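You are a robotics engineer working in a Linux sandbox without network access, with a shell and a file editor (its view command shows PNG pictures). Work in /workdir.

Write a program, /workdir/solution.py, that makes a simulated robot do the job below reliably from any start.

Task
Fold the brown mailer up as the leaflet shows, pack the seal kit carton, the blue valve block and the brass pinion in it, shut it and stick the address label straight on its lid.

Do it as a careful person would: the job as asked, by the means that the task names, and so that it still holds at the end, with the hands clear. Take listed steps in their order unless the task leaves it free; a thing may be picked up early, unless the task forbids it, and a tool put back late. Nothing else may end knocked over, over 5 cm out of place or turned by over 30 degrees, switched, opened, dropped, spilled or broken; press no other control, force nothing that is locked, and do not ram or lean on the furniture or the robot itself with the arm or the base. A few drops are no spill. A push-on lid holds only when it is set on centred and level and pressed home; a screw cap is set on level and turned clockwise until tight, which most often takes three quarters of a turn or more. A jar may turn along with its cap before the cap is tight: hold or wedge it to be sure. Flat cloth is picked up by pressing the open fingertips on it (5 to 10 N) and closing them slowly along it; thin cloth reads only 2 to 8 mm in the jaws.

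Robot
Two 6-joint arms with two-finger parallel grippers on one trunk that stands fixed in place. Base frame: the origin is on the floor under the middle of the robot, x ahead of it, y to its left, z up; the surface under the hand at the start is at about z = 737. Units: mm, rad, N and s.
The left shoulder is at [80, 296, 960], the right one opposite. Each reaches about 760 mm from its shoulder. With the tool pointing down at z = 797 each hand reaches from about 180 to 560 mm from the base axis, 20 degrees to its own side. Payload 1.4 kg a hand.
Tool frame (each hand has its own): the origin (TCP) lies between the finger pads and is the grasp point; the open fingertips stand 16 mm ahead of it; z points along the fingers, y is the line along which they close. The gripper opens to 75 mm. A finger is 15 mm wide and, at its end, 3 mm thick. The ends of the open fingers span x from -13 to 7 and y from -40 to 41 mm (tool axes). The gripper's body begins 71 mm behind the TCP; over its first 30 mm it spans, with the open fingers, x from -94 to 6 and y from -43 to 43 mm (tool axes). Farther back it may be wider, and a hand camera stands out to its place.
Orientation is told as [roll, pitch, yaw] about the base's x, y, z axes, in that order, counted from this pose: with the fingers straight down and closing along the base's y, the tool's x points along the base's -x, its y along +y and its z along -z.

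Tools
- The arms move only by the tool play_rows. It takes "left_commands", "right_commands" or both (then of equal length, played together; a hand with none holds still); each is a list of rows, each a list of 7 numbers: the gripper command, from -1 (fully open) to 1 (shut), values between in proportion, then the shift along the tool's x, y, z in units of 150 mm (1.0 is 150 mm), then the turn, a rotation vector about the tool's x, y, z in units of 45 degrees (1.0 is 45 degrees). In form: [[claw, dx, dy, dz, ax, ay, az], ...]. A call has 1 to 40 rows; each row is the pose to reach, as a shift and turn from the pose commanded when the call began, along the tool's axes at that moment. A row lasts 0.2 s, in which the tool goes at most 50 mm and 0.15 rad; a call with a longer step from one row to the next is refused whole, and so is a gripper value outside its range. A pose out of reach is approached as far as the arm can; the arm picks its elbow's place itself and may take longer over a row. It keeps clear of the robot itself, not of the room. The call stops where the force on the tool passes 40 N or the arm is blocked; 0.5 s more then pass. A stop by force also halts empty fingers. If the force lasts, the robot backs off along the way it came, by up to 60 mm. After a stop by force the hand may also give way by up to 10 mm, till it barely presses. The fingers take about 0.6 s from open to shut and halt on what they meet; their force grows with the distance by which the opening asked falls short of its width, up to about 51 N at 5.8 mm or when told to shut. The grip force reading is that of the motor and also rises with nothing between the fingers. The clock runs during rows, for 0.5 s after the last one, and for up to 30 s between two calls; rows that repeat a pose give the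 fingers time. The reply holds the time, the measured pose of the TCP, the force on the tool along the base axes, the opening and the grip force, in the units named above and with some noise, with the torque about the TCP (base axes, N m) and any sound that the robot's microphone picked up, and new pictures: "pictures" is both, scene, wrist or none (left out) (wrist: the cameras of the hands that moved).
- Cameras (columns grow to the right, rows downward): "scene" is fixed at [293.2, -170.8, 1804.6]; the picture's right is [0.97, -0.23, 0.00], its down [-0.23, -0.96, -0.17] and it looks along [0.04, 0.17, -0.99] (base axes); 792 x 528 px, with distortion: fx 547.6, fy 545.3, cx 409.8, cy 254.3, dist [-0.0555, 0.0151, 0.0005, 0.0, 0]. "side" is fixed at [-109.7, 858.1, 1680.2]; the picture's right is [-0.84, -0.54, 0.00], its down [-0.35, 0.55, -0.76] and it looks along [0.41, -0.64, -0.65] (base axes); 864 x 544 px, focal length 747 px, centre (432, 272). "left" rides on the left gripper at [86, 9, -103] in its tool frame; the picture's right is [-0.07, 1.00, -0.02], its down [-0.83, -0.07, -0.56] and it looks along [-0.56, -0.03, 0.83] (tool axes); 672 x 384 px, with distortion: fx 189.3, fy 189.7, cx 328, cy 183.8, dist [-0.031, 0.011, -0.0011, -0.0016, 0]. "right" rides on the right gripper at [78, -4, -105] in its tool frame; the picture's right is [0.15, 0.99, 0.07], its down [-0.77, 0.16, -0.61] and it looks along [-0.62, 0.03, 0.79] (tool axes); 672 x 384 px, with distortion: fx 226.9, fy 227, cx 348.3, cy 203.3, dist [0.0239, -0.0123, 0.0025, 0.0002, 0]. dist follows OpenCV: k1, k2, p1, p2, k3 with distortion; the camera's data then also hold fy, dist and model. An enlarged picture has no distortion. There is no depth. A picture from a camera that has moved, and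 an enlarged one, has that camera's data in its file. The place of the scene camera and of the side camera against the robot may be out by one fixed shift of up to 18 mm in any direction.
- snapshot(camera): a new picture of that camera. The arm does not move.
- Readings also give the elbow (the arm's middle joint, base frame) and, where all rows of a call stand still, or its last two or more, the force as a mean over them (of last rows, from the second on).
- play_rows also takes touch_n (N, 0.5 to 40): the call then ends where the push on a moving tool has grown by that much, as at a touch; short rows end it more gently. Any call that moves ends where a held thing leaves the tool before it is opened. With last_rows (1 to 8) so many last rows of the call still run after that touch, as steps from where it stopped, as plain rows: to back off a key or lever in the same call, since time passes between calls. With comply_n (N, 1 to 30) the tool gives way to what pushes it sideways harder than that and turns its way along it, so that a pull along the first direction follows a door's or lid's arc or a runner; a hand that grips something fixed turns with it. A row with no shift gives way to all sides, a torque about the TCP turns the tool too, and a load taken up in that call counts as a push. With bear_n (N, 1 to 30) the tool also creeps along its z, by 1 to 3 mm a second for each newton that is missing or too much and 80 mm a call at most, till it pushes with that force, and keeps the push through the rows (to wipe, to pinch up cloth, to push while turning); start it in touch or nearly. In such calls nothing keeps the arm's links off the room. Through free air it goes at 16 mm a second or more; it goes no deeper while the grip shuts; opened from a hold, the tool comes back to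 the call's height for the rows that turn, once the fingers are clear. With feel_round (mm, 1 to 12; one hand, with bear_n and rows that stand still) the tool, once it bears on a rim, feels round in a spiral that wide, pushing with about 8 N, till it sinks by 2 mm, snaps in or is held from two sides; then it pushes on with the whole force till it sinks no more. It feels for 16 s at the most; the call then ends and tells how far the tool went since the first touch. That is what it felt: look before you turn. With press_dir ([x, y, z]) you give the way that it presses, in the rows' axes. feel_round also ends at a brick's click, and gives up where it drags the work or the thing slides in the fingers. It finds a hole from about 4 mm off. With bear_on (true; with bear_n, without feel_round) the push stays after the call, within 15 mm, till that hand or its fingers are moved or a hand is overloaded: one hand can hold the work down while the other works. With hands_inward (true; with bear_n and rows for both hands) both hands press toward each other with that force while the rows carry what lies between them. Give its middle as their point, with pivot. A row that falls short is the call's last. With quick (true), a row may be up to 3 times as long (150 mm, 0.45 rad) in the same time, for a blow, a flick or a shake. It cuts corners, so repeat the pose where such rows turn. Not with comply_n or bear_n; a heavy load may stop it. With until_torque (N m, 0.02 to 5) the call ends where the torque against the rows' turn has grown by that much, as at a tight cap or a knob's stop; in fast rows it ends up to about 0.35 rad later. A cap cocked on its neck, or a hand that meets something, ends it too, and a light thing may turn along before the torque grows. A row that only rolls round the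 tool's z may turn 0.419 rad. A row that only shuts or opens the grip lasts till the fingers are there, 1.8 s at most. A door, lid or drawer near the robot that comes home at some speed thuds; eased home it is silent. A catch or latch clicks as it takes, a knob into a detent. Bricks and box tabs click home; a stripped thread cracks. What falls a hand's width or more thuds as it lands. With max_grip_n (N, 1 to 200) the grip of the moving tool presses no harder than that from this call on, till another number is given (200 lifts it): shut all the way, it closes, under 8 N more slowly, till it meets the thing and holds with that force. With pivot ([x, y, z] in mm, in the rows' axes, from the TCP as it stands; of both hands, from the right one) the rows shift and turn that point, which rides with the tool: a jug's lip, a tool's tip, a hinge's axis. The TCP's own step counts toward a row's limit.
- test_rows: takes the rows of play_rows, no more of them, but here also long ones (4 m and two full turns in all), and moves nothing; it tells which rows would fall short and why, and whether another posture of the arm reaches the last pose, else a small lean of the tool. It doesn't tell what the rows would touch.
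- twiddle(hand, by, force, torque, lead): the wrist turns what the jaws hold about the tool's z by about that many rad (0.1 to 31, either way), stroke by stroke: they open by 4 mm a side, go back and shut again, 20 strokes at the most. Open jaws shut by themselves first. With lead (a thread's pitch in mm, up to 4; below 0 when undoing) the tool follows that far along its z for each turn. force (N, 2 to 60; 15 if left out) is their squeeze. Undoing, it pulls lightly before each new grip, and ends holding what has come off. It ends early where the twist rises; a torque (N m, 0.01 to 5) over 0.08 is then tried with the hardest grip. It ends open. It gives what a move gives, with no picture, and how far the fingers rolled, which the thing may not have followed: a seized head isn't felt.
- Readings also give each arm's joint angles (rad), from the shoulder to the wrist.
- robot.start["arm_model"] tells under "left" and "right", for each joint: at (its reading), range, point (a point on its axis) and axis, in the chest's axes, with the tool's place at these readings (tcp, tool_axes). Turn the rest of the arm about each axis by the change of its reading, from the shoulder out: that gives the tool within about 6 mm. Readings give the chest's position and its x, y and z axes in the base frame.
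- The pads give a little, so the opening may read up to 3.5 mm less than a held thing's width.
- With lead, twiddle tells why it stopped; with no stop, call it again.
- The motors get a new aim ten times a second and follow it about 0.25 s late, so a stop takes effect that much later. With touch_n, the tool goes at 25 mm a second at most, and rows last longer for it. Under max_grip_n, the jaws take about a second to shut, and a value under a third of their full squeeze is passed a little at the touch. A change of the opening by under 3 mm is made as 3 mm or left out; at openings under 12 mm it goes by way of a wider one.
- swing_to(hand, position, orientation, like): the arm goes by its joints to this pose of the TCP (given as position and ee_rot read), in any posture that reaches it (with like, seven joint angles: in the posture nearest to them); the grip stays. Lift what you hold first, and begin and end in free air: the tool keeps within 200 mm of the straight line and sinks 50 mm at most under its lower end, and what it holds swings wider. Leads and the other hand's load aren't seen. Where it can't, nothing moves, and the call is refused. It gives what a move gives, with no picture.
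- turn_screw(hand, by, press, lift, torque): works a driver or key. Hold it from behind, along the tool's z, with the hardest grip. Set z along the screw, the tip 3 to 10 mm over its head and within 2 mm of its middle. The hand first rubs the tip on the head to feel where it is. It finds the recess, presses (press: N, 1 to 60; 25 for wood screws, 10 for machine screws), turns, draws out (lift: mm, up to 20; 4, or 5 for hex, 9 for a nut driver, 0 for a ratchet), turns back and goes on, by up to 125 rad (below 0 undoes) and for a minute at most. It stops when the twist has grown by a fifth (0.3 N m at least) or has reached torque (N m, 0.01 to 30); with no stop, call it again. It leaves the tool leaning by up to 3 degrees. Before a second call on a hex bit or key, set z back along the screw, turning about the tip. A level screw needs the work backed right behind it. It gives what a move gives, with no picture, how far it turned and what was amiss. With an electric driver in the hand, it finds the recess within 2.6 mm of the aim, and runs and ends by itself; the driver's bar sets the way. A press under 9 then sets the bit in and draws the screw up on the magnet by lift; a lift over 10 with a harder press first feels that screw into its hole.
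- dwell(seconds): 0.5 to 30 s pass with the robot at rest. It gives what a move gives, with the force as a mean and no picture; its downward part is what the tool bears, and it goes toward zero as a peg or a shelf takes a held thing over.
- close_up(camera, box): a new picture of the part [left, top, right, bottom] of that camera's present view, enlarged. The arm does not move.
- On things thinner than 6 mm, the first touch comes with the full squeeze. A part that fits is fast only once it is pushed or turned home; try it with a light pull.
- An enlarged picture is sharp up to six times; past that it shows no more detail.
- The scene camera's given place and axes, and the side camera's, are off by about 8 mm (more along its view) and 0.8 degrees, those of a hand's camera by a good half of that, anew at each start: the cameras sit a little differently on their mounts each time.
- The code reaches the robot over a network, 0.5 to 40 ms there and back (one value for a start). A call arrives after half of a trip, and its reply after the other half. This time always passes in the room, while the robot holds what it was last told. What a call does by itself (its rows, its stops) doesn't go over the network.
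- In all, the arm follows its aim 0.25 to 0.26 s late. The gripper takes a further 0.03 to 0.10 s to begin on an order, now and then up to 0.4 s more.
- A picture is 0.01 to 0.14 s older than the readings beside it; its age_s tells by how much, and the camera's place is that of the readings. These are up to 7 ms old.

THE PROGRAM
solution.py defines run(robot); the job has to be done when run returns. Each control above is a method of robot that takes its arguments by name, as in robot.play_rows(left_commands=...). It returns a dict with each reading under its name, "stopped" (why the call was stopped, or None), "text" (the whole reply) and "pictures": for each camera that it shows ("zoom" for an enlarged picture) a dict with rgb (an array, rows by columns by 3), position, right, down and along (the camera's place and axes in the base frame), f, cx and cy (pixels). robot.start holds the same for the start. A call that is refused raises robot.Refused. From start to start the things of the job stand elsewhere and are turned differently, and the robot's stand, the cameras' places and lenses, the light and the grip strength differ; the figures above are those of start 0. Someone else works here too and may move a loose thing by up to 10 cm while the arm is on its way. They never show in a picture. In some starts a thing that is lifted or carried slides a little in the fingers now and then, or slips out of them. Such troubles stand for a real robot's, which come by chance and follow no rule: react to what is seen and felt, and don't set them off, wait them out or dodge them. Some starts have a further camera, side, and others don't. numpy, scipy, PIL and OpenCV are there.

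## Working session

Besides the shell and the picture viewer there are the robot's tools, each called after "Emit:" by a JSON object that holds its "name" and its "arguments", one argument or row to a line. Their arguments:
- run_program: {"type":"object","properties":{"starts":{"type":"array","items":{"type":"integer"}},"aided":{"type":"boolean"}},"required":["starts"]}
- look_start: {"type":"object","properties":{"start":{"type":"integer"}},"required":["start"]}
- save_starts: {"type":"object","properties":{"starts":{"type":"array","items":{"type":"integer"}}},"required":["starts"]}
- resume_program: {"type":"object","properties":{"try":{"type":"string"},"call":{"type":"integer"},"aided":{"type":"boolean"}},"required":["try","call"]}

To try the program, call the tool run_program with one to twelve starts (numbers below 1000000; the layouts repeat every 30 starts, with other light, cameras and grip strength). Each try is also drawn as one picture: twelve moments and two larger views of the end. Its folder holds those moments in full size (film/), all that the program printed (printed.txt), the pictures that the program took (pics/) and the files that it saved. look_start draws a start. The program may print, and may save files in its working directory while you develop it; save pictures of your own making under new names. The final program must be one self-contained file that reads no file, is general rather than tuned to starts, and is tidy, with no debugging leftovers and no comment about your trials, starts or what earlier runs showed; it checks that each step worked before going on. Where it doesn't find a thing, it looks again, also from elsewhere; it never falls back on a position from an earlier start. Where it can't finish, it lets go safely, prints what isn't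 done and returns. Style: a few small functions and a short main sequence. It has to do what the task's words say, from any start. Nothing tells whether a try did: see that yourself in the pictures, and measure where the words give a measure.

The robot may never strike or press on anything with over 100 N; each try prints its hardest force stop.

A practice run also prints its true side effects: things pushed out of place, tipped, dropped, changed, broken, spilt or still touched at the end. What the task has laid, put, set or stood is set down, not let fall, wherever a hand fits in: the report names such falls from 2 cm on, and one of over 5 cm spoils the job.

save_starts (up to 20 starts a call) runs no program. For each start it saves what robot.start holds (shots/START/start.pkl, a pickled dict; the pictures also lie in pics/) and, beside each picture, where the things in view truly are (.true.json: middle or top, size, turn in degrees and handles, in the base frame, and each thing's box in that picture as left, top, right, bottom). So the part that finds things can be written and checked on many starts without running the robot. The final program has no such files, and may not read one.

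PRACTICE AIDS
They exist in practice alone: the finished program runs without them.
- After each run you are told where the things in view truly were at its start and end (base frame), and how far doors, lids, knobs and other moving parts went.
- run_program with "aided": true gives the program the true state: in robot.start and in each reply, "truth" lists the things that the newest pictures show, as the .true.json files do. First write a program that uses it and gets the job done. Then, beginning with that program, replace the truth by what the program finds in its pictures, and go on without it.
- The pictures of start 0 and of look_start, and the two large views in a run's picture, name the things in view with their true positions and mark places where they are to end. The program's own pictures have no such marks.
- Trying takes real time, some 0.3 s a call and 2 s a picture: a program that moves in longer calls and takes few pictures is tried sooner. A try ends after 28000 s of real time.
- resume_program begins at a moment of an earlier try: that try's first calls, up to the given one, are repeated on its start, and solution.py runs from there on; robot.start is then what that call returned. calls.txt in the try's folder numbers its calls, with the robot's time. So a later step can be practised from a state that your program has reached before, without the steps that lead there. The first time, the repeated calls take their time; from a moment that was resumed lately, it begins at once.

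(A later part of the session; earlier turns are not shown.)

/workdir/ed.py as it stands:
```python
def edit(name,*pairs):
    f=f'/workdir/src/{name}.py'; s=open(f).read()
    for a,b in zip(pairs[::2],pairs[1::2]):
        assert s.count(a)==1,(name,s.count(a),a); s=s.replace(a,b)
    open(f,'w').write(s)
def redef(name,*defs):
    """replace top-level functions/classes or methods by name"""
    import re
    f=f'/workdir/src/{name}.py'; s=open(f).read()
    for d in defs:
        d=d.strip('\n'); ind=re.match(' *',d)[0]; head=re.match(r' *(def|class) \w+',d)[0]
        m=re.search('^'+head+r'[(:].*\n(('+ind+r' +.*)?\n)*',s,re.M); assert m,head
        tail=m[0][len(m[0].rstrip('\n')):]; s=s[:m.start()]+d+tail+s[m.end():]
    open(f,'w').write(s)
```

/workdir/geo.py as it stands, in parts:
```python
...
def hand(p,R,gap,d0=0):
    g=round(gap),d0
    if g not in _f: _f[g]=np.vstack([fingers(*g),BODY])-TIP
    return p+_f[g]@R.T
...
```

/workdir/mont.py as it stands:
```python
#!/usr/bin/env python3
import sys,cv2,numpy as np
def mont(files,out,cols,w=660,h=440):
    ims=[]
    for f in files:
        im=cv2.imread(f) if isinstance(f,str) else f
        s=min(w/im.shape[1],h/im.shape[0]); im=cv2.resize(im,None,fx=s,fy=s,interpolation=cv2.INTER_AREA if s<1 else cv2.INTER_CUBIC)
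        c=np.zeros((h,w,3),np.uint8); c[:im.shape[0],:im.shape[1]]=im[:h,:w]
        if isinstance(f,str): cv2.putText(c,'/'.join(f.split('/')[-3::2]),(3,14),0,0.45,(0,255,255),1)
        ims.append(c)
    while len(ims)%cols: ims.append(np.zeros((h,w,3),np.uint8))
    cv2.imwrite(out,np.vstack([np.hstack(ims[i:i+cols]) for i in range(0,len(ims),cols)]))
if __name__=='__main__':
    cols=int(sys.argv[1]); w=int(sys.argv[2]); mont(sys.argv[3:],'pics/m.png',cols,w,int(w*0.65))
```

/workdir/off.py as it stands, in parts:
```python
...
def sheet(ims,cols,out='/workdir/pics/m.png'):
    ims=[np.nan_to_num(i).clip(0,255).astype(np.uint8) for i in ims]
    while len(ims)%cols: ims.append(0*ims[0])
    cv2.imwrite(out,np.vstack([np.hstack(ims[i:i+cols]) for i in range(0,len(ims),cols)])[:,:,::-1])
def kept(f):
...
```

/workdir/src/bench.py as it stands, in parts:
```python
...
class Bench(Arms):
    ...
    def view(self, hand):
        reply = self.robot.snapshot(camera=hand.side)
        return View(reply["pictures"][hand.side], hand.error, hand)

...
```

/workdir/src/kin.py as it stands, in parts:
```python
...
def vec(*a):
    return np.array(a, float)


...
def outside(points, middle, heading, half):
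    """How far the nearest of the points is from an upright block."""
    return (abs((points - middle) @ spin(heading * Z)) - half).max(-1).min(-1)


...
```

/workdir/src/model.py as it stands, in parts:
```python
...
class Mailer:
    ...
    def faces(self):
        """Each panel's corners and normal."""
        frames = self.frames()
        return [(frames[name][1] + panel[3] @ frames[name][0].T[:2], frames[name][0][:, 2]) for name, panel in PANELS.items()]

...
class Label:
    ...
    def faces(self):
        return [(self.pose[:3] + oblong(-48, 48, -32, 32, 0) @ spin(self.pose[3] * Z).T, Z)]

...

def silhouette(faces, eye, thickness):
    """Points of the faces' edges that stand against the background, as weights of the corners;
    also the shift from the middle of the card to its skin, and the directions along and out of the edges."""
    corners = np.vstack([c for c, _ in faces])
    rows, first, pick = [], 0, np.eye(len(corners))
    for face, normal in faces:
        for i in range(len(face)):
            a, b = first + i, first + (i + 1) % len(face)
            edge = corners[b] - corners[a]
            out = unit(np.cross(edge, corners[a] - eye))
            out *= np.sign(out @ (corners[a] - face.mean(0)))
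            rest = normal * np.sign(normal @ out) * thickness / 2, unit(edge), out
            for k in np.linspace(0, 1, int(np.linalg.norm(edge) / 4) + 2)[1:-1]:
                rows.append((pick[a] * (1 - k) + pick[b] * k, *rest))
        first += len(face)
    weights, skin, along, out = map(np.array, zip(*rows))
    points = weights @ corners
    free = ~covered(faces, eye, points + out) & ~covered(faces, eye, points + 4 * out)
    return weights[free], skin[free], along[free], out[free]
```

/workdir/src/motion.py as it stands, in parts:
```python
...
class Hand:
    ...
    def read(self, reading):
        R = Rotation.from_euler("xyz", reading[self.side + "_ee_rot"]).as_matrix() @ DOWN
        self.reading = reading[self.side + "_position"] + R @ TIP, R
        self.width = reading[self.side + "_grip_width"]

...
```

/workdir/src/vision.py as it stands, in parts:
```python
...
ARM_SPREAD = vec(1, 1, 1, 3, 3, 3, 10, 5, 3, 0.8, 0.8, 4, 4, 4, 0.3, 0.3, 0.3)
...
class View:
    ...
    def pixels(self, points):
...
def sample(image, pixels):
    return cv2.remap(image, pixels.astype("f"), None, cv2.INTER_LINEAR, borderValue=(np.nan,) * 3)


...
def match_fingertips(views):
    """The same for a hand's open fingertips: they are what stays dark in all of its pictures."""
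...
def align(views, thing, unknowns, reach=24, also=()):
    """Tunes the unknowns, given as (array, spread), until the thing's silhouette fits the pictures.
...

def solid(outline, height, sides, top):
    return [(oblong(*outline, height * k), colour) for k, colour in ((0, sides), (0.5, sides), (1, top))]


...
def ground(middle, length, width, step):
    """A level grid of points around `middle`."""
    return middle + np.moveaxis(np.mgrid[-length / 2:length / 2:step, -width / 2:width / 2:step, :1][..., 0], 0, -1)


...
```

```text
truly, parts that move: brown mailer left front ear turns from 90 (shut) to 0 (open) degrees: -0 at the start, -0.2 to 42.3 on the way, 8.1 at the end; brown mailer front wall turns from 90 (shut) to 0 (open) degrees: 0 at the start, 0 to 111 on the way, 80.7 at the end; brown mailer left inner wall turns from 90 (shut) to 0 (open) degrees: 0 at the start, 0 to 0.1 on the way, 0.1 at the end; brown mailer left outer wall turns from 90 (shut) to 0 (open) degrees: 0 at the start, -1.5 to 0 on the way, 0 at the end; brown mailer left wall top turns from 90 (shut) to 0 (open) degrees: 0 at the start, 0 to 1.1 on the way, 0.9 at the end; brown mailer left back ear turns from 90 (shut) to 0 (open) degrees: 0 at the start, 0 to 0 on the way, 0 at the end; brown mailer left lid wing turns from 90 (shut) to 0 (open) degrees: 0 at the start, 0 to 0 on the way, 0 at the end; brown mailer right front ear turns from 90 (shut) to 0 (open) degrees: -0 at the start, -0 to -0 on the way, 0 at the end

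start 16: the program ran to its end; ended at 43 s after 43 calls; force stops 0; side effects: none; picture: runs/070_start16/film.png
truly, at the start (base frame, mm): brown mailer middle [252.0, 132.0, 749.0], turned -73.0 degrees; seal kit carton middle [213.0, 532.0, 755.0], turned -9.0 degrees; brown mailer inside top [256.0, 133.0, 750.0], turned -73.0 degrees; blue valve block middle [458.0, 412.0, 756.0], turned 28.0 degrees; brass pinion middle [454.0, 484.0, 756.0], turned 26.0 degrees; address label middle [348.0, -360.0, 822.0], turned -63.0 degrees; brown mailer right outer wall middle [294.0, -7.0, 749.0], turned to -0.0 degrees (shut 90.0, open 0.0); brown mailer right wall top middle [305.0, -45.0, 749.0], turned to 0.0 degrees (shut 90.0, open 0.0); brown mailer right front ear middle [193.0, -27.0, 749.0], turned to -0.0 degrees (shut 90.0, open 0.0); brown mailer right inner wall middle [316.0, -83.0, 749.0], turned to 0.0 degrees (shut 90.0, open 0.0); brown mailer right back ear middle [388.0, 32.0, 749.0], turned to 0.0 degrees (shut 90.0, open 0.0); brown mailer front wall middle [153.0, 102.0, 749.0], turned to 0.0 degrees (shut 90.0, open 0.0); brown mailer back wall middle [351.0, 162.0, 749.0], turned to -0.0 degrees (shut 90.0, open 0.0); brown mailer left back ear middle [310.0, 291.0, 749.0], turned to 0.0 degrees (shut 90.0, open 0.0); brown mailer left lid wing middle [412.0, 311.0, 749.0], turned to 0.0 degrees (shut 90.0, open 0.0); brown mailer left inner wall middle [187.0, 347.0, 749.0], turned to 0.0 degrees (shut 90.0, open 0.0)
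truly, at the end (base frame, mm): brown mailer middle [252.0, 132.0, 749.0], turned -73.0 degrees; seal kit carton middle [213.0, 532.0, 755.0], turned -9.0 degrees; brown mailer inside top [256.0, 133.0, 750.0], turned -73.0 degrees; blue valve block middle [458.0, 412.0, 756.0], turned 28.0 degrees; brass pinion middle [454.0, 484.0, 756.0], turned 26.0 degrees; address label middle [348.0, -360.0, 822.0], turned -63.0 degrees; brown mailer left inner wall middle [187.0, 347.0, 749.0], turned to 0.0 degrees (shut 90.0, open 0.0); brown mailer left wall top middle [198.0, 309.0, 749.0], turned to 0.0 degrees (shut 90.0, open 0.0); brown mailer left outer wall middle [210.0, 271.0, 749.0], turned to 0.0 degrees (shut 90.0, open 0.0)
truly, parts that move: brown mailer right outer wall turns from 90 (shut) to 0 (open) degrees: -0 at the start, -0 to -0 on the way, -0 at the end; brown mailer right wall top turns from 90 (shut) to 0 (open) degrees: 0 at the start, 0 to 0 on the way, 0 at the end; brown mailer right front ear turns from 90 (shut) to 0 (open) degrees: -0 at the start, -0 to -0 on the way, -0 at the end; brown mailer right inner wall turns from 90 (shut) to 0 (open) degrees: 0 at the start, 0 to 0 on the way, 0 at the end; brown mailer right back ear turns from 90 (shut) to 0 (open) degrees: 0 at the start, 0 to 0 on the way, 0 at the end; brown mailer front wall turns from 90 (shut) to 0 (open) degrees: 0 at the start, 0 to 0 on the way, 0 at the end; brown mailer back wall turns from 90 (shut) to 0 (open) degrees: -0 at the start, -0 to -0 on the way, -0 at the end; brown mailer left back ear turns from 90 (shut) to 0 (open) degrees: 0 at the start, 0 to 0 on the way, 0 at the end

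start 18: the program ran to its end; ended at 732 s after 477 calls; force stops 0; side effects: none; picture: runs/070_start18/film.png
truly, at the start (base frame, mm): brown mailer middle [471.0, -160.0, 739.0], turned -14.0 degrees; seal kit carton middle [484.0, 259.0, 746.0], turned 49.0 degrees; brown mailer inside top [472.0, -156.0, 741.0], turned -14.0 degrees; blue valve block middle [345.0, 196.0, 746.0], turned -17.0 degrees; brass pinion middle [588.0, 262.0, 746.0], turned -21.0 degrees; address label middle [443.0, -501.0, 813.0], turned -132.0 degrees; brown mailer left front ear middle [316.0, -226.0, 739.0], turned to -0.0 degrees (shut 90.0, open 0.0); brown mailer left lid wing middle [399.0, 69.0, 739.0], turned to 0.0 degrees (shut 90.0, open 0.0); brown mailer front wall middle [447.0, -259.0, 739.0], turned to 0.0 degrees (shut 90.0, open 0.0); brown mailer left back ear middle [364.0, -29.0, 739.0], turned to 0.0 degrees (shut 90.0, open 0.0); brown mailer left outer wall middle [331.0, -125.0, 739.0], turned to -0.0 degrees (shut 90.0, open 0.0); brown mailer left wall top middle [292.0, -116.0, 739.0], turned to 0.0 degrees (shut 90.0, open 0.0); brown mailer left inner wall middle [254.0, -106.0, 739.0], turned to 0.0 degrees (shut 90.0, open 0.0); brown mailer lid middle [520.0, 39.0, 739.0], turned to 0.0 degrees (shut 90.0, open 0.0); brown mailer right front ear middle [579.0, -290.0, 739.0], turned to -0.0 degrees (shut 90.0, open 0.0); brown mailer back wall middle [496.0, -59.0, 739.0], turned to -0.0 degrees (shut 90.0, open 0.0)
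truly, at the end (base frame, mm): brown mailer middle [428.0, 20.0, 739.0], turned -78.0 degrees; seal kit carton middle [439.0, -23.0, 749.0], turned 12.0 degrees; brown mailer inside top [432.0, 20.0, 741.0], turned -78.0 degrees; blue valve block middle [419.0, 74.0, 749.0], turned 12.0 degrees; brass pinion middle [418.0, 29.0, 749.0], turned -57.0 degrees; address label middle [430.0, 14.0, 812.0], turned -78.0 degrees
truly, parts that move: brown mailer left front ear turns from 90 (shut) to 0 (open) degrees: -0 at the start, -34.8 to 156.5 on the way, 89.6 at the end; brown mailer left lid wing turns from 90 (shut) to 0 (open) degrees: 0 at the start, 0 to 172 on the way, 103.1 at the end; brown mailer front wall turns from 90 (shut) to 0 (open) degrees: 0 at the start, 0 to 148.7 on the way, 89.3 at the end; brown mailer left back ear turns from 90 (shut) to 0 (open) degrees: 0 at the start, 0 to 155.1 on the way, 89.6 at the end; brown mailer left outer wall turns from 90 (shut) to 0 (open) degrees: -0 at the start, -6.5 to 90.2 on the way, 89.7 at the end; brown mailer left wall top turns from 90 (shut) to 0 (open) degrees: 0 at the start, -1.4 to 88.1 on the way, 79.1 at the end; brown mailer left inner wall turns from 90 (shut) to 0 (open) degrees: 0 at the start, -0.8 to 106.6 on the way, 100.2 at the end; brown mailer lid turns from 90 (shut) to 0 (open) degrees: 0 at the start, -4 to 91.4 on the way, 91 at the end

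start 24: the program ran to its end; ended at 320 s after 218 calls; force stops 0; side effects: sp box is still touched; picture: runs/070_start24/film.png
truly, at the start (base frame, mm): brown mailer middle [428.0, 63.0, 742.0], turned -15.0 degrees; seal kit carton middle [248.0, 508.0, 749.0], turned 9.0 degrees; brown mailer inside top [429.0, 66.0, 743.0], turned -15.0 degrees; blue valve block middle [430.0, 522.0, 748.0], turned 170.0 degrees; brass pinion middle [283.0, 397.0, 748.0], turned 88.0 degrees; address label middle [339.0, -269.0, 815.0], turned -96.0 degrees; label feeder middle [374.0, -272.0, 778.0], turned -96.0 degrees; brown mailer left lid wing middle [362.0, 293.0, 742.0], turned to 0.0 degrees (shut 90.0, open 0.0); brown mailer tuck flap middle [508.0, 354.0, 742.0], turned to -0.0 degrees (shut 90.0, open 0.0); brown mailer left back ear middle [325.0, 196.0, 742.0], turned to 0.0 degrees (shut 90.0, open 0.0); brown mailer lid middle [482.0, 260.0, 742.0], turned to 0.0 degrees (shut 90.0, open 0.0); brown mailer back wall middle [455.0, 162.0, 742.0], turned to -0.0 degrees (shut 90.0, open 0.0); brown mailer front wall middle [401.0, -37.0, 742.0], turned to 0.0 degrees (shut 90.0, open 0.0); brown mailer left inner wall middle [212.0, 122.0, 742.0], turned to 0.0 degrees (shut 90.0, open 0.0); brown mailer left wall top middle [250.0, 111.0, 742.0], turned to 0.0 degrees (shut 90.0, open 0.0); brown mailer left outer wall middle [288.0, 101.0, 742.0], turned to 0.0 degrees (shut 90.0, open 0.0)
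truly, at the end (base frame, mm): brown mailer middle [348.0, 76.0, 742.0], turned -92.0 degrees; seal kit carton middle [248.0, 508.0, 749.0], turned 9.0 degrees; brown mailer inside top [352.0, 76.0, 744.0], turned -92.0 degrees; blue valve block middle [430.0, 522.0, 748.0], turned 170.0 degrees; brass pinion middle [390.0, 441.0, 748.0], turned 41.0 degrees; address label middle [339.0, -269.0, 815.0], turned -96.0 degrees; brown mailer front wall middle [245.0, 79.0, 747.0], turned to 7.7 degrees (shut 90.0, open 0.0); brown mailer back wall middle [451.0, 73.0, 742.0], turned to -0.0 degrees (shut 90.0, open 0.0); brown mailer left front ear middle [251.0, 213.0, 751.0], turned to 8.1 degrees (shut 90.0, open 0.0); brown mailer right outer wall middle [344.0, -69.0, 742.0], turned to 0.0 degrees (shut 90.0, open 0.0); brown mailer right back ear middle [446.0, -62.0, 742.0], turned to 0.0 degrees (shut 90.0, open 0.0); brown mailer left outer wall middle [352.0, 221.0, 742.0], turned to 0.0 degrees (shut 90.0, open 0.0); brown mailer left back ear middle [453.0, 208.0, 742.0], turned to 0.0 degrees (shut 90.0, open 0.0); brown mailer right front ear middle [242.0, -56.0, 747.0], turned to 0.1 degrees (shut 90.0, open 0.0); brown mailer right wall top middle [342.0, -109.0, 742.0], turned to 0.2 degrees (shut 90.0, open 0.0); brown mailer left wall top middle [353.0, 261.0, 742.0], turned to 0.2 degrees (shut 90.0, open 0.0)
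truly, parts that move: brown mailer left lid wing turns from 90 (shut) to 0 (open) degrees: 0 at the start, 0 to 0.1 on the way, 0.1 at the end; brown mailer tuck flap turns from 90 (shut) to 0 (open) degrees: -0 at the start, -0 to -0 on the way, -0 at the end; brown mailer left back ear turns from 90 (shut) to 0 (open) degrees: 0 at the start, 0 to 0.1 on the way, 0 at the end; brown mailer lid turns from 90 (shut) to 0 (open) degrees: 0 at the start, 0 to 0 on the way, -0 at the end; brown mailer back wall turns from 90 (shut) to 0 (open) degrees: -0 at the start, -0 to -0 on the way, -0 at the end; brown mailer front wall turns from 90 (shut) to 0 (open) degrees: 0 at the start, -0.1 to 29 on the way, 7.7 at the end; brown mailer left inner wall turns from 90 (shut) to 0 (open) degrees: 0 at the start, 0 to 0 on the way, 0 at the end; brown mailer left wall top turns from 90 (shut) to 0 (open) degrees: 0 at the start, 0 to 0.2 on the way, 0.2 at the end
```

```bash
cd /workdir && ./sm 070; grep -h "out of reach, app" runs/070*/log.txt | cut -c1-220; for n in 2 3 6 7 8 9 10 16 24; do echo -n "$n: "; grep -hE '^plan' runs/070_start$n/log.txt | tr -s '\n ' '; '; echo; done
```

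```text
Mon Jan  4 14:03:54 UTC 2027
# runs/070_start2: == bend call 205, drags 3, lifts 1, presses 0
EXC Failed("stopped in row 5 (left hand): the arm was blocked (arm near the robot's body); the commanded pose is now the measured one") ['carry_out:1414', 'bend_front:905', 'lift_edge:861', 'work:610', 'play:233', 'note:212']
# runs/070_start3: == earR call 151, drags 0, lifts 2, presses 0
EXC Failed('stopped in row 5 (right hand): the force on the tool passed its limit at 57 N (the readings are from after the stop); the commanded pose is now the measured one') ['carry_out:1414', 'fold_front_ear:931', 'work:610', 'play:233', 'note:212']
# runs/070_start4: == label call 373, drags 4, lifts 6, presses 2
EXC Refused('it found no way there; nothing moved') ['carry_out:1413', 'peel_label:1336', 'swing:218', 'call:1435', 'call:68', '_answer:54']
# runs/070_start5: == carton call 432, drags 5, lifts 6, presses 4
EXC Failed('the carton could not be picked up') ['carry_out:1413', 'fetch:1184']
# runs/070_start6: == setup call 47, drags 0, lifts 0, presses 0
EXC Refused('it found no way there; nothing moved') ['set_up:1400', 'clear_parts:1169', 'set_aside:1146', 'pick:1086', 'seek:674', 'park:632', 'swing:218', 'call:1435', 'call:68', '_answer:54']
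# runs/070_start7: == rollL call 190, drags 2, lifts 4, presses 0
EXC Failed('a pose was out of reach') ['carry_out:1414', 'first_side:1034', 'finish_side:1023', 'roll_side:986', 'tip_box:975', 'go:243', 'move:223', 'play:233', 'note:212']
# runs/070_start8: == front call 172, drags 3, lifts 3, presses 0
EXC Failed('the edge of a flap slips off the finger') ['carry_out:1414', 'raise_front:884', 'lift_edge:871']
# runs/070_start9: == bend call 93, drags 3, lifts 2, presses 0
EXC Failed('a pose was out of reach') ['carry_out:1414', 'bend_front:912', 'work:610', 'play:233', 'note:212']
# runs/070_start10: == bend call 124, drags 2, lifts 2, presses 0
EXC Failed('stopped in row 1 (right hand): the force on the tool passed its limit at 40 N (the readings are from after the stop); the commanded pose is now the measured one') ['carry_out:1414', 'bend_front:908', 'work:610', 'play:233', 'note:212']
# runs/070_start16: == survey call 0, drags 0, lifts 0, presses 0
EXC Failed('the label is not to be seen') ['survey:739', 'find_label:728', 'seek:684', 'expect:636']
# runs/070_start18: == end call 473, drags 9, lifts 6, presses 2
VERDICT label [ 0.7 -6.3 74.5] 0.0 2 lid [ 1. -0.2 72.5] LIW=100 LLW=103 LWT=79 RIW=98 RLW=103 RWT=82
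# runs/070_start24: == bend call 191, drags 10, lifts 1, presses 0
EXC Failed("stopped in row 8 (left hand): the arm was blocked (arm near the robot's body); the commanded pose is now the measured one") ['carry_out:1414', 'bend_front:905', 'lift_edge:861', 'work:610', 'play:233', 'note:212']
right hand out of reach, approached as far as the arm can: row 1 (row 1: the arm would meet the robot's body; short by 5.0 mm and 0.052 rad)
left hand out of reach, approached as far as the arm can: row 13 (row 13: joint 6 at its end (1 is at the shoulder); short by 9.0 mm and 0.0 rad)
2: plan 1 [350. 40. 746.7 -20. ] [8.6];plan 1 [350. -60. 746.7 -30. ] [4.1];plan 1 [330. 0. 746.7 5. ] [9.];plan 3 [340. -40. 746.7 -5. ] [9.1 9.1 9.1];plan 1 [360. 0. 746.7 -10. ] [-3.4];plan 5 [430. 0. 746.7 0. ] [ 8.6 34. 34.2 33.2 7.2];plan 1 [410. 80. 746.7 20. ] [4.7];
3: plan 5 [410. 0. 735.8 -10. ] [11.9 12.9 13.2 13. 13.2];plan 2 [370. 0. 735.8 -10. ] [10.7 8.7];plan 5 [430. -20. 735.8 -5. ] [ 8.7 31.9 52.6 32.2 8.7];plan 1 [430. 20. 735.8 15. ] [6.8];
6: plan 4 [430. -20. 741.4 -5. ] [-5.4 -4.4 12.8 12.8];plan 1 [430. -20. 741.4 -10. ] [11.1];plan 1 [410. 80. 741.4 -10. ] [0.5];plan 1 [390. -40. 741.4 -5. ] [-3.9];plan 4 [430. 40. 741.4 0. ] [15.6 18.3 18.3 18.3];plan 1 [430. -40. 741.4 -5. ] [12.6];plan 1 [420. 20. 741.4 15. ] [6.6];
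7: plan 3 [350. -20. 733.2 -15. ] [11.5 5.9 8.8];plan 4 [350. -40. 733.2 -10. ] [ 9.1 10.2 10.2 -0.8];plan 6 [420. -60. 733.2 -10. ] [ 9.8 19.1 48.8 32.1 10.7 13.2];
8: plan 1 [430. 160. 740.5 0. ] [10.7];plan 1 [430. 120. 740.5 0. ] [0.9];plan 9 [420. 80. 740.5 10. ] [10.5 10. -8.8 8.5 -9.8 11.9 20.9 20.9 20.9];plan 1 [430. 20. 740.5 0. ] [6.6];plan 1 [430. 40. 740.5 15. ] [7.1];
9: plan 1 [420. 180. 738.3 0. ] [11.5];plan 1 [430. 140. 738.3 0. ] [-0.7];plan 2 [410. 60. 738.3 15. ] [15.6 15.3];plan 1 [400. 20. 738.3 5. ] [-6.4];plan 6 [410. 60. 738.3 10. ] [11.1 -8.8 14.5 15.4 15.4 15.4];plan 1 [430. -20. 738.3 -5. ] [4.6];plan 1 [430. 60. 738.3 20. ] [7.9];
10: plan 4 [430. 60. 743.5 0. ] [ 8.6 9.6 16.6 16. ];plan 1 [380. 0. 743.5 10. ] [4.4];plan 1 [400. 20. 743.5 10. ] [16.5];plan 1 [370. 160. 743.5 -20. ] [-0.3];plan 5 [430. 20. 743.5 0. ] [11.6 35.6 35.6 31.7 8.7];plan 1 [420. 60. 743.5 20. ] [6.6];
16: 
24: plan 1 [340. 80. 743.7 -20. ] [10.2];plan 1 [350. 80. 743.7 5. ] [-1.4];plan 2 [330. 100. 743.7 0. ] [6.4 6.4];plan 2 [320. 100. 743.7 10. ] [8.7 8.5];plan 1 [380. 60. 743.7 -25. ] [-1.];plan 4 [400. 160. 743.7 10. ] [16.5 23.5 23.5 15.3];plan 2 [430. 20. 743.7 0. ] [ 9. 12.6];
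```

```bash
cd /workdir && ./mont.py 3 520 runs/070_start{6,7,8,9,10,16}/s01.jpg; ./lg 070_start16 survey end | tail -n 4; ./lg 070_start6 survey end | grep -v plan | tail -n 11;  ./lg 070_start8 front end | tail -n 10; ./lg 070_start3 earR end;  ./lg 070_start10 bend end
```

```text
 label 0.28 n4 [452. 603.] 90 err [-26.6 1005. ] -26
EXC Failed('the label is not to be seen') ['survey:739', 'find_label:728', 'seek:684', 'expect:636']
[exc] 43 l=(-245,544,203 e -1,-4,2 w75 F0.1,-0.2,0.9 N3) r=(-550,-498,204 e 1,2,0 w75 F0.2,0.0,0.2 N3) box=252,132,749,17,0

 pinion 0.76 n1 [497. 348.] 33 err [-1.4 -2.5] 35
 pinion 0.06 n-1 [506. 372.] -1 err [8.1 21.5] 1
 pinion 0.76 n1 [497. 348.] 33 err [-1.4 -2.5] 35
 pinion 0.06 n-1 [501. 372.] 1 err [2.6 21.5] 3
 pinion 0.76 n1 [497. 348.] 33 err [-1.4 -2.5] 35
 pinion 0.06 n-1 [506. 372.] 2 err [7.6 21.5] 4
 pinion 0.76 n1 [497. 348.] 33 err [-1.4 -2.5] 35
 pinion 0.06 n-1 [504. 372.] -6 err [5.6 21.5] -4
EXC Refused('it found no way there; nothing moved') ['set_up:1400', 'clear_parts:1169', 'set_aside:1146', 'pick:1086', 'seek:674', 'park:632', 'swing:218', 'call:1435', '
[exc] 109 l=(-73,289,74 e -2,-0,-4 w75 F0.5,1.0,-1.8 N2)

[hold] 278 l=(-429,378,211 e 0,-2,1 w0 F0.2,-0.2,0.8 N2) r=(-24,-59,13 e -1,4,-10 w60 F-0.1,1.0,-22.0 N19)
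[edge] 283 l=(-98,105,-2 e 3,27,-1 w70 F-0.1,-0.5,-1.1 N6) r=(-24,-56,14 e -1,1,-11 w60 F0.3,4.7,-21.9 N23)
[lift] 285 l=(-99,81,36 e 4,26,1 w70 F0.2,0.4,2.3 N4)
[edge] 287 l=(-97,109,-4 e 2,23,0 w70 F-0.2,-1.3,-1.7 N2)
[lift] 289 l=(-99,81,35 e 4,26,2 w70 F0.3,0.6,3.0 N2)
[edge] 292 l=(-97,105,-1 e 2,27,-2 w70 F-0.2,-0.6,-0.7 N4)
[lift] 293 l=(-98,82,36 e 3,25,1 w70 F0.2,0.4,1.3 N6)
EXC Failed('the edge of a flap slips off the finger') ['carry_out:1414', 'raise_front:884', 'lift_edge:871']
[exc] 293 

#### 070_start3
== earR call 151
[hold] 238 l=(-73,60,46 e 1,-0,0 w2 F0.5,-0.4,-15.1 N15) box=398,-6,733,-14,0
EXC Failed('stopped in row 5 (right hand): the force on the tool passed its limit at 57 N (the readings are from after the stop); the commanded pose is now the measured o
[exc] 241 l=(-71,59,48 e 0,0,0 w2 F0.0,0.0,0.0 N3) r=(-86,-145,63 e 0,0,0 w0 F0.0,0.0,0.0 N2) RFE=-8

#### 070_start10
== bend call 124
[hold] 198 r=(21,1,-3 e 4,4,6 w0 F0.4,0.4,-17.1 N17)
[edge] 202 l=(-109,44,3 e -1,-2,-1 w50 F6.7,-0.5,-3.8 N11) r=(18,2,-3 e 7,3,6 w0 F-4.0,0.3,-17.1 N17)
[lift] 204 l=(-81,44,53 e 5,-2,8 w50 F4.7,0.7,0.2 N6) FW=55
[80] 205 l=(-60,43,61 e -5,7,-5 w21 F3.7,0.9,0.4 N7) FW=84
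[95] 206 l=(-43,43,62 e -9,7,-5 w21 F4.5,1.5,0.4 N9) FW=102
[110] 207 l=(-33,43,60 e -5,7,-6 w21 F5.5,0.2,-3.0 N12) FW=111
EXC Failed('stopped in row 1 (right hand): the force on the tool passed its limit at 40 N (the readings are from after the stop); the commanded pose is now the measured o
[exc] 208 l=(-31,41,57 e 0,0,0 w20 F0.0,0.0,0.0 N2) r=(23,5,4 e 0,0,0 w0 F0.0,0.0,0.0 N1) box=458,53,741,0,0 FW=93
```

View /workdir/pics/m.png

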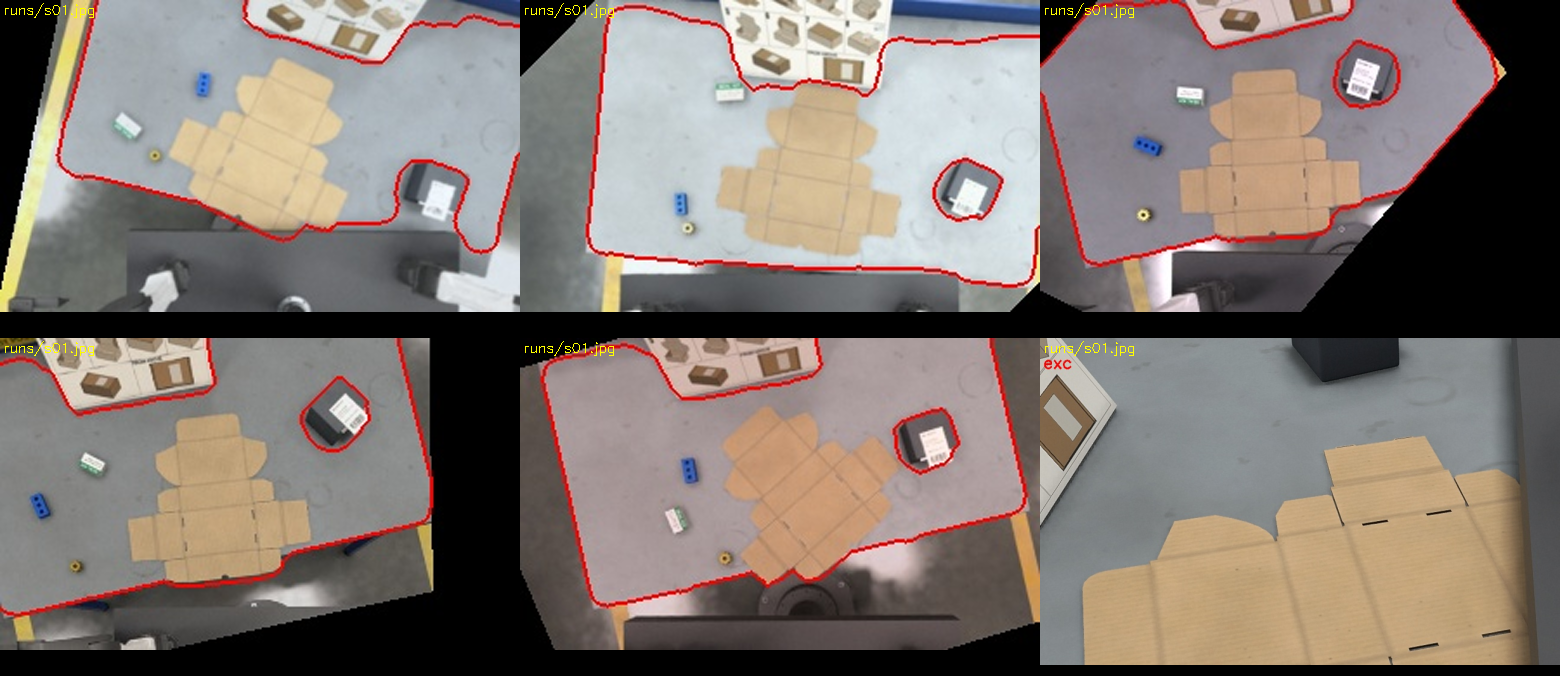

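```bash
cd /workdir && for d in $(ls -d runs/070* | sort -V); do grep -hE '^  cal' $d/log.txt | sed "s/  */ /g; s/\[ /[/g; s/^/${d#*start}/" | cut -c1-150; done; ./lg 070_start8 layout bend | grep -v drag | head; ./lg 070_start10 front bend | tail -n 4;  ./lg 070_start5 carton end | cut -c1-110 | head -n 24
```

```text
2 cal 3733 13 [357.7 6.1 746.7 -11.6] [18.7 -2.9 3.2 0.4] [48.8 -29.3 -2.5 1.2 1. 0.4] [-0.1 0.5 0.4 -0.1 -0.6 1.8] [0.1 0.2 -0. -4.2 0.2 2.6]
2 cal 3863 15 [351.6 32.1 745.1 -18. ] [20.6 -3.9 1.6 -0. ] [46.8 -26.3 -5.6 1.1 0.9 0.3] [0.2 0.4 -0. 0.5 -1. 2.1] [0. 0.3 0.1 -4.4 0.2 2.7]
3 cal 4330 13 [393.2 -1.9 735.8 -13. ] [-0.8 2.1 4.3 0. ] [-13.9 -5. -21.5 0.3 0.1 0.3] [-0.2 0.4 0.6 1.2 0.2 2.5] [-0.1 -0. 0.3 -1.6 0.6 0.3]
3 cal 4108 15 [393.9 -3.2 732.2 -13. ] [-0.1 0.8 0.7 0. ] [-14.8 -5.6 -26.5 0.2 0.1 0.4] [-0.4 0.7 0.3 1.1 0.2 2.2] [-0.1 0.4 0.4 -2.1 0.8 0.3]
4 cal 4526 13 [426.8 -108.6 750.1 -22.1] [-0.2 4.4 1.6 -0.1] [-1.8 0.2 -1.4 -0.1 0.2 -0.4] [0.1 0. 0.2 -0.9 0.8 -2.1] [0.3 0.5 0.6 1. 1.2 -0.4]
4 cal 3712 13 [431. -49.9 748.5 -12.1] [-0. 3.1 0. 0.9] [-3.9 -0.3 -3.2 -0.1 0.1 -0.3] [-0.3 0.3 0.7 -1.2 0.6 -2.5] [0.4 0.6 0.2 1.4 1.4 -0.3]
5 cal 4621 13 [430. -19.8 750.7 -24.5] [1. 0.2 1.2 0.5] [-13.8 -11.2 -16.2 0.1 -0.2 0.1] [0.1 -0. 0.4 -1.2 -0.4 -0.3] [-0.4 0.2 0.4 -2.8 1.8 0.3]
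5 cal 3990 14 [430.2 -21.8 748.5 -12.4] [2.2 0.2 -1. 0.6] [-12.9 -10.4 -19.2 0. -0.2 0.1] [-0.2 0.3 0.1 -1.4 -0.6 -0.7] [-0.3 0.5 0.2 -2.8 2.1 0.3]
6 cal 1548 13 [443.3 54.2 741.4 -24.8] [126.3 -25.8 3.9 -0.8] [113.9 -29.9 -12.3 0. -0.4 -0. ] [0.7 -0.1 -0.3 -2.4 -2.1 -1.1] [0.5 -0.8 -0.4 -2.2 0.8 
7 cal 4446 13 [365.1 -36.5 733.2 -10. ] [-4.9 -1.5 0.7 -0. ] [29.8 -4.7 -11.6 -0.2 0.7 0.1] [0.2 0.5 1.4 1.5 -2.6 4.3] [0.1 0.3 1.2 1.5 0.2 -0.2]
7 cal 4373 15 [356.1 -23.5 735.4 -13.5] [-1.9 -1.5 2.9 -0.5] [27.8 -4.4 -11.3 -0.2 0.5 0.1] [0.2 0.7 0.3 2.2 -2.6 4.3] [0. 0.2 0.6 2.3 0.2 -0.3]
8 cal 1533 13 [407.8 132.9 740.5 3.2] [60.8 -83.1 1. -0.8] [42. -74.4 -27.3 -0.1 0.1 0. ] [0.1 -0.8 -0.8 -1.7 -5. -3.5] [0.9 -0.9 -0.4 -2.1 0.6 -1.3]
8 cal 2044 12 [423.4 203.4 747.4 2.2] [44.4 -38.6 7.9 -0.8] [32. -49.8 -28.5 1.1 0.5 0.1] [-0.3 1. -0.5 -1.6 -1.2 -5.6] [1.7 -1.3 -0.4 -1.7 1.5 -2.3]
9 cal 3844 13 [388.8 164.2 738.3 6.2] [-2.2 -3.8 3.8 0.2] [28.4 -5.8 -2.5 1.2 1. -0.1] [0.1 0.5 1.5 3.9 -0.8 -1.6] [0.1 -0.2 0.6 0.2 1.3 2.2]
9 cal 3609 13 [416.5 179.8 737.3 1.7] [0.5 -0.2 2.8 0.7] [24.8 -3.7 -4.6 1.3 0.7 -0.2] [0.6 0.6 0.7 5.1 -0.8 -1. ] [0.1 0.2 0.1 0.2 1.5 2.3]
10 cal 4443 13 [448.1 -70.4 743.5 41.9] [-4.9 1.6 5. -0.1] [0.6 -18.3 -11.9 -0.1 0.2 -0.1] [0.3 0.1 0.8 1.7 -1.3 -0.2] [0.3 -0.1 1. -0.2 0.6 0.2]
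10 cal 3619 14 [431.6 54.4 741.3 2.6] [-4.4 0.4 1.8 0.6] [-0.8 -17.5 -15.4 -0.1 0.1 -0.1] [0.1 0.4 0.3 1.7 -1. -0.5] [0.5 0.4 1.4 -0.9 0.7 0.4]
16 cal 1365 13 [388.2 90.9 755.3 16.3] [136.2 -41.1 7.8 -0.7] [111. -29.6 -7.3 -0.5 -0. 0.1] [0.3 0.2 -0.1 -3.4 1.1 1. ] [1.8 0.4 0.5 2.9 -0.7 0.6]
18 cal 4345 13 [470.4 -157.5 739.8 76.4] [-0.6 2.5 2.3 0.4] [12.2 -19.2 -5.1 0.3 0.1 0.3] [-0.9 0.3 0.8 1.4 2.2 -1. ] [0.4 0.1 0.4 -2.5 -0.4 2.6]
18 cal 3996 15 [405.3 35.8 738.2 -1.4] [1.3 0.8 0.7 0.6] [12. -17.3 -8.6 0.2 0. 0.3] [-1. 0.5 0.2 1.4 2.4 -1.1] [0.3 0.2 0.1 -2.6 -0.3 2.6]
24 cal 3484 13 [429.1 67.3 743.7 75.4] [1.1 4.3 3.2 0.4] [15.3 9.5 -2.1 0.4 1.1 0.2] [-0.3 0.3 0.7 0.7 1.6 -0.7] [0.2 0.3 0.5 0.5 0.8 2.2]
24 cal 3406 15 [349.6 77.2 744.5 -6.2] [2.6 4.2 4. 0.8] [12.6 9.1 -3.1 0.5 1. -0.1] [-0.1 -0.3 0. 1.6 1.4 -0.6] [0.7 0.4 -0.2 1.2 1. 3. ]
#### 070_start8
== layout call 122
 loc k2 0.89 [363. 111. 14.] err [0.9 0.8 -0.1]
 loc k3 0.98 [428. 153. 7.] err [0.1 0.4 0.2]
 loc k4 0.96 [437. 162. 3.] err [0.3 0.2 -0.5]
 cal 2044 12 [423.4 203.4 747.4 2.2] [44.4 -38.6 7.9 -0.8] [32. -49.8 -28.5 1.1 0.5 0.1] [-0.3 1. -0.5 -1.6 -1.2 -5.6] [1.7 -1.3 -0.4 -1.7 1.5 -2.3]
== front call 172
 loc k6 0.86 [429. 165. 0.] err [-0.6 0.2 -0.2]
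[hold] 278 l=(-429,378,211 e 0,-2,1 w0 F0.2,-0.2,0.8 N2) r=(-24,-59,13 e -1,4,-10 w60 F-0.1,1.0,-22.0 N19)
[edge] 283 l=(-98,105,-2 e 3,27,-1 w70 F-0.1,-0.5,-1.1 N6) r=(-24,-56,14 e -1,1,-11 w60 F0.3,4.7,-21.9 N23)
[flat] 188 l=(-112,157,4 e -0,-1,-1 w0 F0.2,-0.2,-4.8 N3) FW=3 LFE=0
 loc k8 0.87 [432. 54. 3.] err [-0.1 0.1 -0.1] F=11
 stray 0
== bend call 124
#### 070_start5
== carton call 432
 carton 0.25 n-1 [466. 377.] 87 err [4. 1.4] 1
 carton 0.37 n4 [463. 370.] 89 err [1. -5.6] 3
 carton 0.23 n-1 [466. 374.] 87 err [4. -1.1] 1
 carton 0.37 n4 [463. 370.] 89 err [1. -5.6] 3
 carton 0.23 n-1 [466. 374.] 87 err [4. -1.1] 1
 carton 0.38 n4 [463. 370.] 89 err [1. -5.6] 3
 carton 0.22 n-1 [465. 374.] 87 err [3. -1.1] 1
 carton 0.38 n4 [463. 370.] 89 err [1. -5.6] 3
 carton 0.22 n-1 [466. 374.] 87 err [4. -1.6] 1
 carton 0.38 n4 [463. 370.] 89 err [1. -5.6] 3
 carton 0.22 n-1 [466. 376.] 87 err [4. -0.1] 1
 carton 0.37 n4 [463. 370.] 89 err [1. -5.6] 3
 carton 0.23 n-1 [465. 376.] 87 err [3. -0.1] 1
 carton 0.37 n4 [463. 370.] 89 err [1. -5.6] 3
 carton 0.23 n-1 [465. 374.] 87 err [3. -1.1] 1
 carton 0.38 n4 [463. 370.] 89 err [1. -5.6] 3
EXC Failed('the carton could not be picked up') ['carry_out:1413', 'fetch:1184']
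[exc] 828 l=(-386,534,210 e 0,-2,1 w75 F0.2,0,0.7 N2) r=(-478,-548,211 e 0,3,0 w30 F0,0.2,0 N3)
```

```bash
cd /workdir && python3 - <<'E'
from ed import *
edit('model','''def silhouette(''','''def rim(box):
    """Points along the mailer's outline as seen from above, and the directions out of it."""
    weights, _, _, out = silhouette(box.faces(), box(1e4 * Z), 0)
    return (weights @ np.vstack([corners for corners, _ in box.faces()]))[::4], out[::4]


def silhouette(''')
edit('vision','''def solid(''','''def rough_shift(views, box):
    """By how much the mailer has to be shifted to have the most card inside its outline and the least outside."""
    (points, out), shifts = rim(box), ground(0 * X, 160, 160, 5).reshape(-1, 1, 3)
    card = [[sample(view.brown, view.pixels(points + shifts + k * out)) for k in (-24, -8, 8, 24)] for view in views]
    return shifts[np.nansum(np.einsum("vksp,k->svp", card, (1, 1, -1, -1)), axis=(1, 2)).argmax(), 0]


def solid(''')
E
cat > t3.py <<'E'
exec(open('/workdir/off.py').read())
import time
for f in sys.argv[1:]:
    d=kept(f); V=d['views']; box=d['box']; m=d['truth']['brown mailer']; T=vec(*m['centre'],m['yaw']+90)-1.5*vec(0,0,1,0)
    t=time.time(); s=rough_shift(V[1:],box); before=box.pose-T; box.pose[:3]+=s; d['se'][:3]+=s; mid=box.pose-T
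    views={k:[v for v in V[1:] if v.hand.side==k] for k in ('left','right')}
    unk=[(box.pose,(30,30,10,5)),(d['se'],vec(30,30,15,.6,.6,.6))]+[(d['err'][k],ARM_SPREAD) for k in views]
    c=align(V,box,unk,40,[match_fingertips(v) for v in views.values()])
    print(f[5:-8],before[:2],mid[:2],c,box.pose-T,d['se'],d['err']['left'][6:9],d['err']['right'][6:9],round(time.time()-t))
E
export OMP_NUM_THREADS=1; python3 t3.py runs/070_start{2,3,4,5,6,7,8}/k01.pkl & python3 t3.py runs/070_start{9,10,16,18,24}/k01.pkl runs/068_start{0,1}/k01.pkl; wait
python3 - <<'E'
exec(open('/workdir/off.py').read())
fs=sorted(glob.glob('runs/070_start5/k*.pkl')); d=kept(fs[-1]); a=d['views'][0].data['rgb']
b=cv2.imread('runs/070_start5/s01.jpg')[:,:,::-1]; sheet([a,cv2.resize(b,a.shape[1::-1])],2)
E
```

```text
070_start9 [ -6.6 -18.8] [ 3.4 -8.8] 3900 [-14.9   0.9   4.4   0.5] [-3.8 18.  -8.5  0.2 -0.  -0.1] [9.5 1.7 0.1] [-6.2 -2.2  0.3] 3
070_start10 [ 3.4 22.8] [ 3.4 -2.2] 4452 [-7.1  1.1  4.7 -0.2] [ -5.4 -20.1 -13.4   0.    0.   -0.1] [ 3.  -0.8 -0.2] [-1.5  0.6  0.4] 3
070_start16 [25.2 -2. ] [0.2 8. ] 3166 [-4.7 -0.5  2.3 -0.8] [-28.5  -2.6 -10.7   0.    0.    0.1] [-2.2 -2.  -0.5] [2.9 2.6 0. ] 3
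070_start18 [-11.4  16.4] [-11.4 -13.6] 4347 [-2.7  2.8  2.2  0.4] [  4.7 -14.3  -4.6   0.1  -0.1   0.4] [ 7.6 -1.8 -0.4] [-9.2  0.9  0.7] 3
070_start24 [ 10.8 -11.4] [-4.2 -1.4] 3470 [-11.8   4.2   3.5   0.4] [-19.1   8.   -7.7   0.6   0.1  -0.1] [-1.7 -1.7 -0. ] [ 2.9  1.6 -0. ] 3
068_start0 [15.2  7.8] [-4.8 12.8] 4358 [ 3.8 -0.4  2.7 -0.8] [-11.5  -4.3  -7.2  -0.2  -0.1  -0.1] [-9.8 -3.2  0.7] [ 7.8  3.8 -0.5] 3
068_start1 [-19.8   7.6] [5.2 2.6] 4541 [-8.   1.9  5.3 -0.4] [ 8.7 -6.4  2.9  0.  -0.   0.3] [-9.2 -2.3 -0.6] [12.4  2.3  0.4] 3
070_start2 [-7.4  5.8] [-2.4 -4.2] 3809 [4.  1.5 3.3 0.6] [10.   2.4 -5.4 -0.2 -0.2  0.2] [ 8.7 -3.3 -0.3] [-10.1   2.8  -0.1] 3
070_start3 [22.4 -3.6] [-7.6 -3.6] 4352 [-3.3  2.7  3.6  0. ] [-20.1  -0.7 -24.2   0.1  -0.1   0.4] [ 7.  -3.6  0.7] [-8.7  3.4  0.7] 3
070_start4 [10.2  6.2] [ 0.2 -3.8] 4536 [-4.4  3.4  1.6 -0.1] [-12.   -5.1  -2.7   0.1  -0.1  -0.3] [-5.6 -0.8 -1.1] [6.  0.4 0.3] 3
070_start5 [17.8 12.4] [ -2.2 -12.6] 4636 [2.7 0.7 0.6 0.5] [ -9.   -7.8 -16.2  -0.1  -0.    0.1] [ 1.  -1.3 -0.4] [-3.   0.4  0.2] 3
070_start6 [9.8 0.4] [-0.2 10.4] 4063 [ 5.8 -7.3  3.2 -1. ] [ -1.6  -8.2 -13.   -0.1  -0.2  -0.2] [-6.8  0.1  0.2] [5.1 0.9 0.3] 3
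070_start7 [-17.6   8.2] [7.4 8.2] 4465 [-12.5  -1.7   0.7  -0.1] [  8.1  -6.  -16.2  -0.1   0.    0. ] [ 3.1 -0.9  1. ] [0.7 1.3 0.3] 3
070_start8 [26.2  2. ] [ 11.2 -13. ] 3859 [ 9.5 -9.3  3.8 -0.2] [ -6.4   0.1 -25.   -0.2   0.1   0.6] [12.9  0.7  1.2] [-13.8  -1.2  -0.5] 3
```

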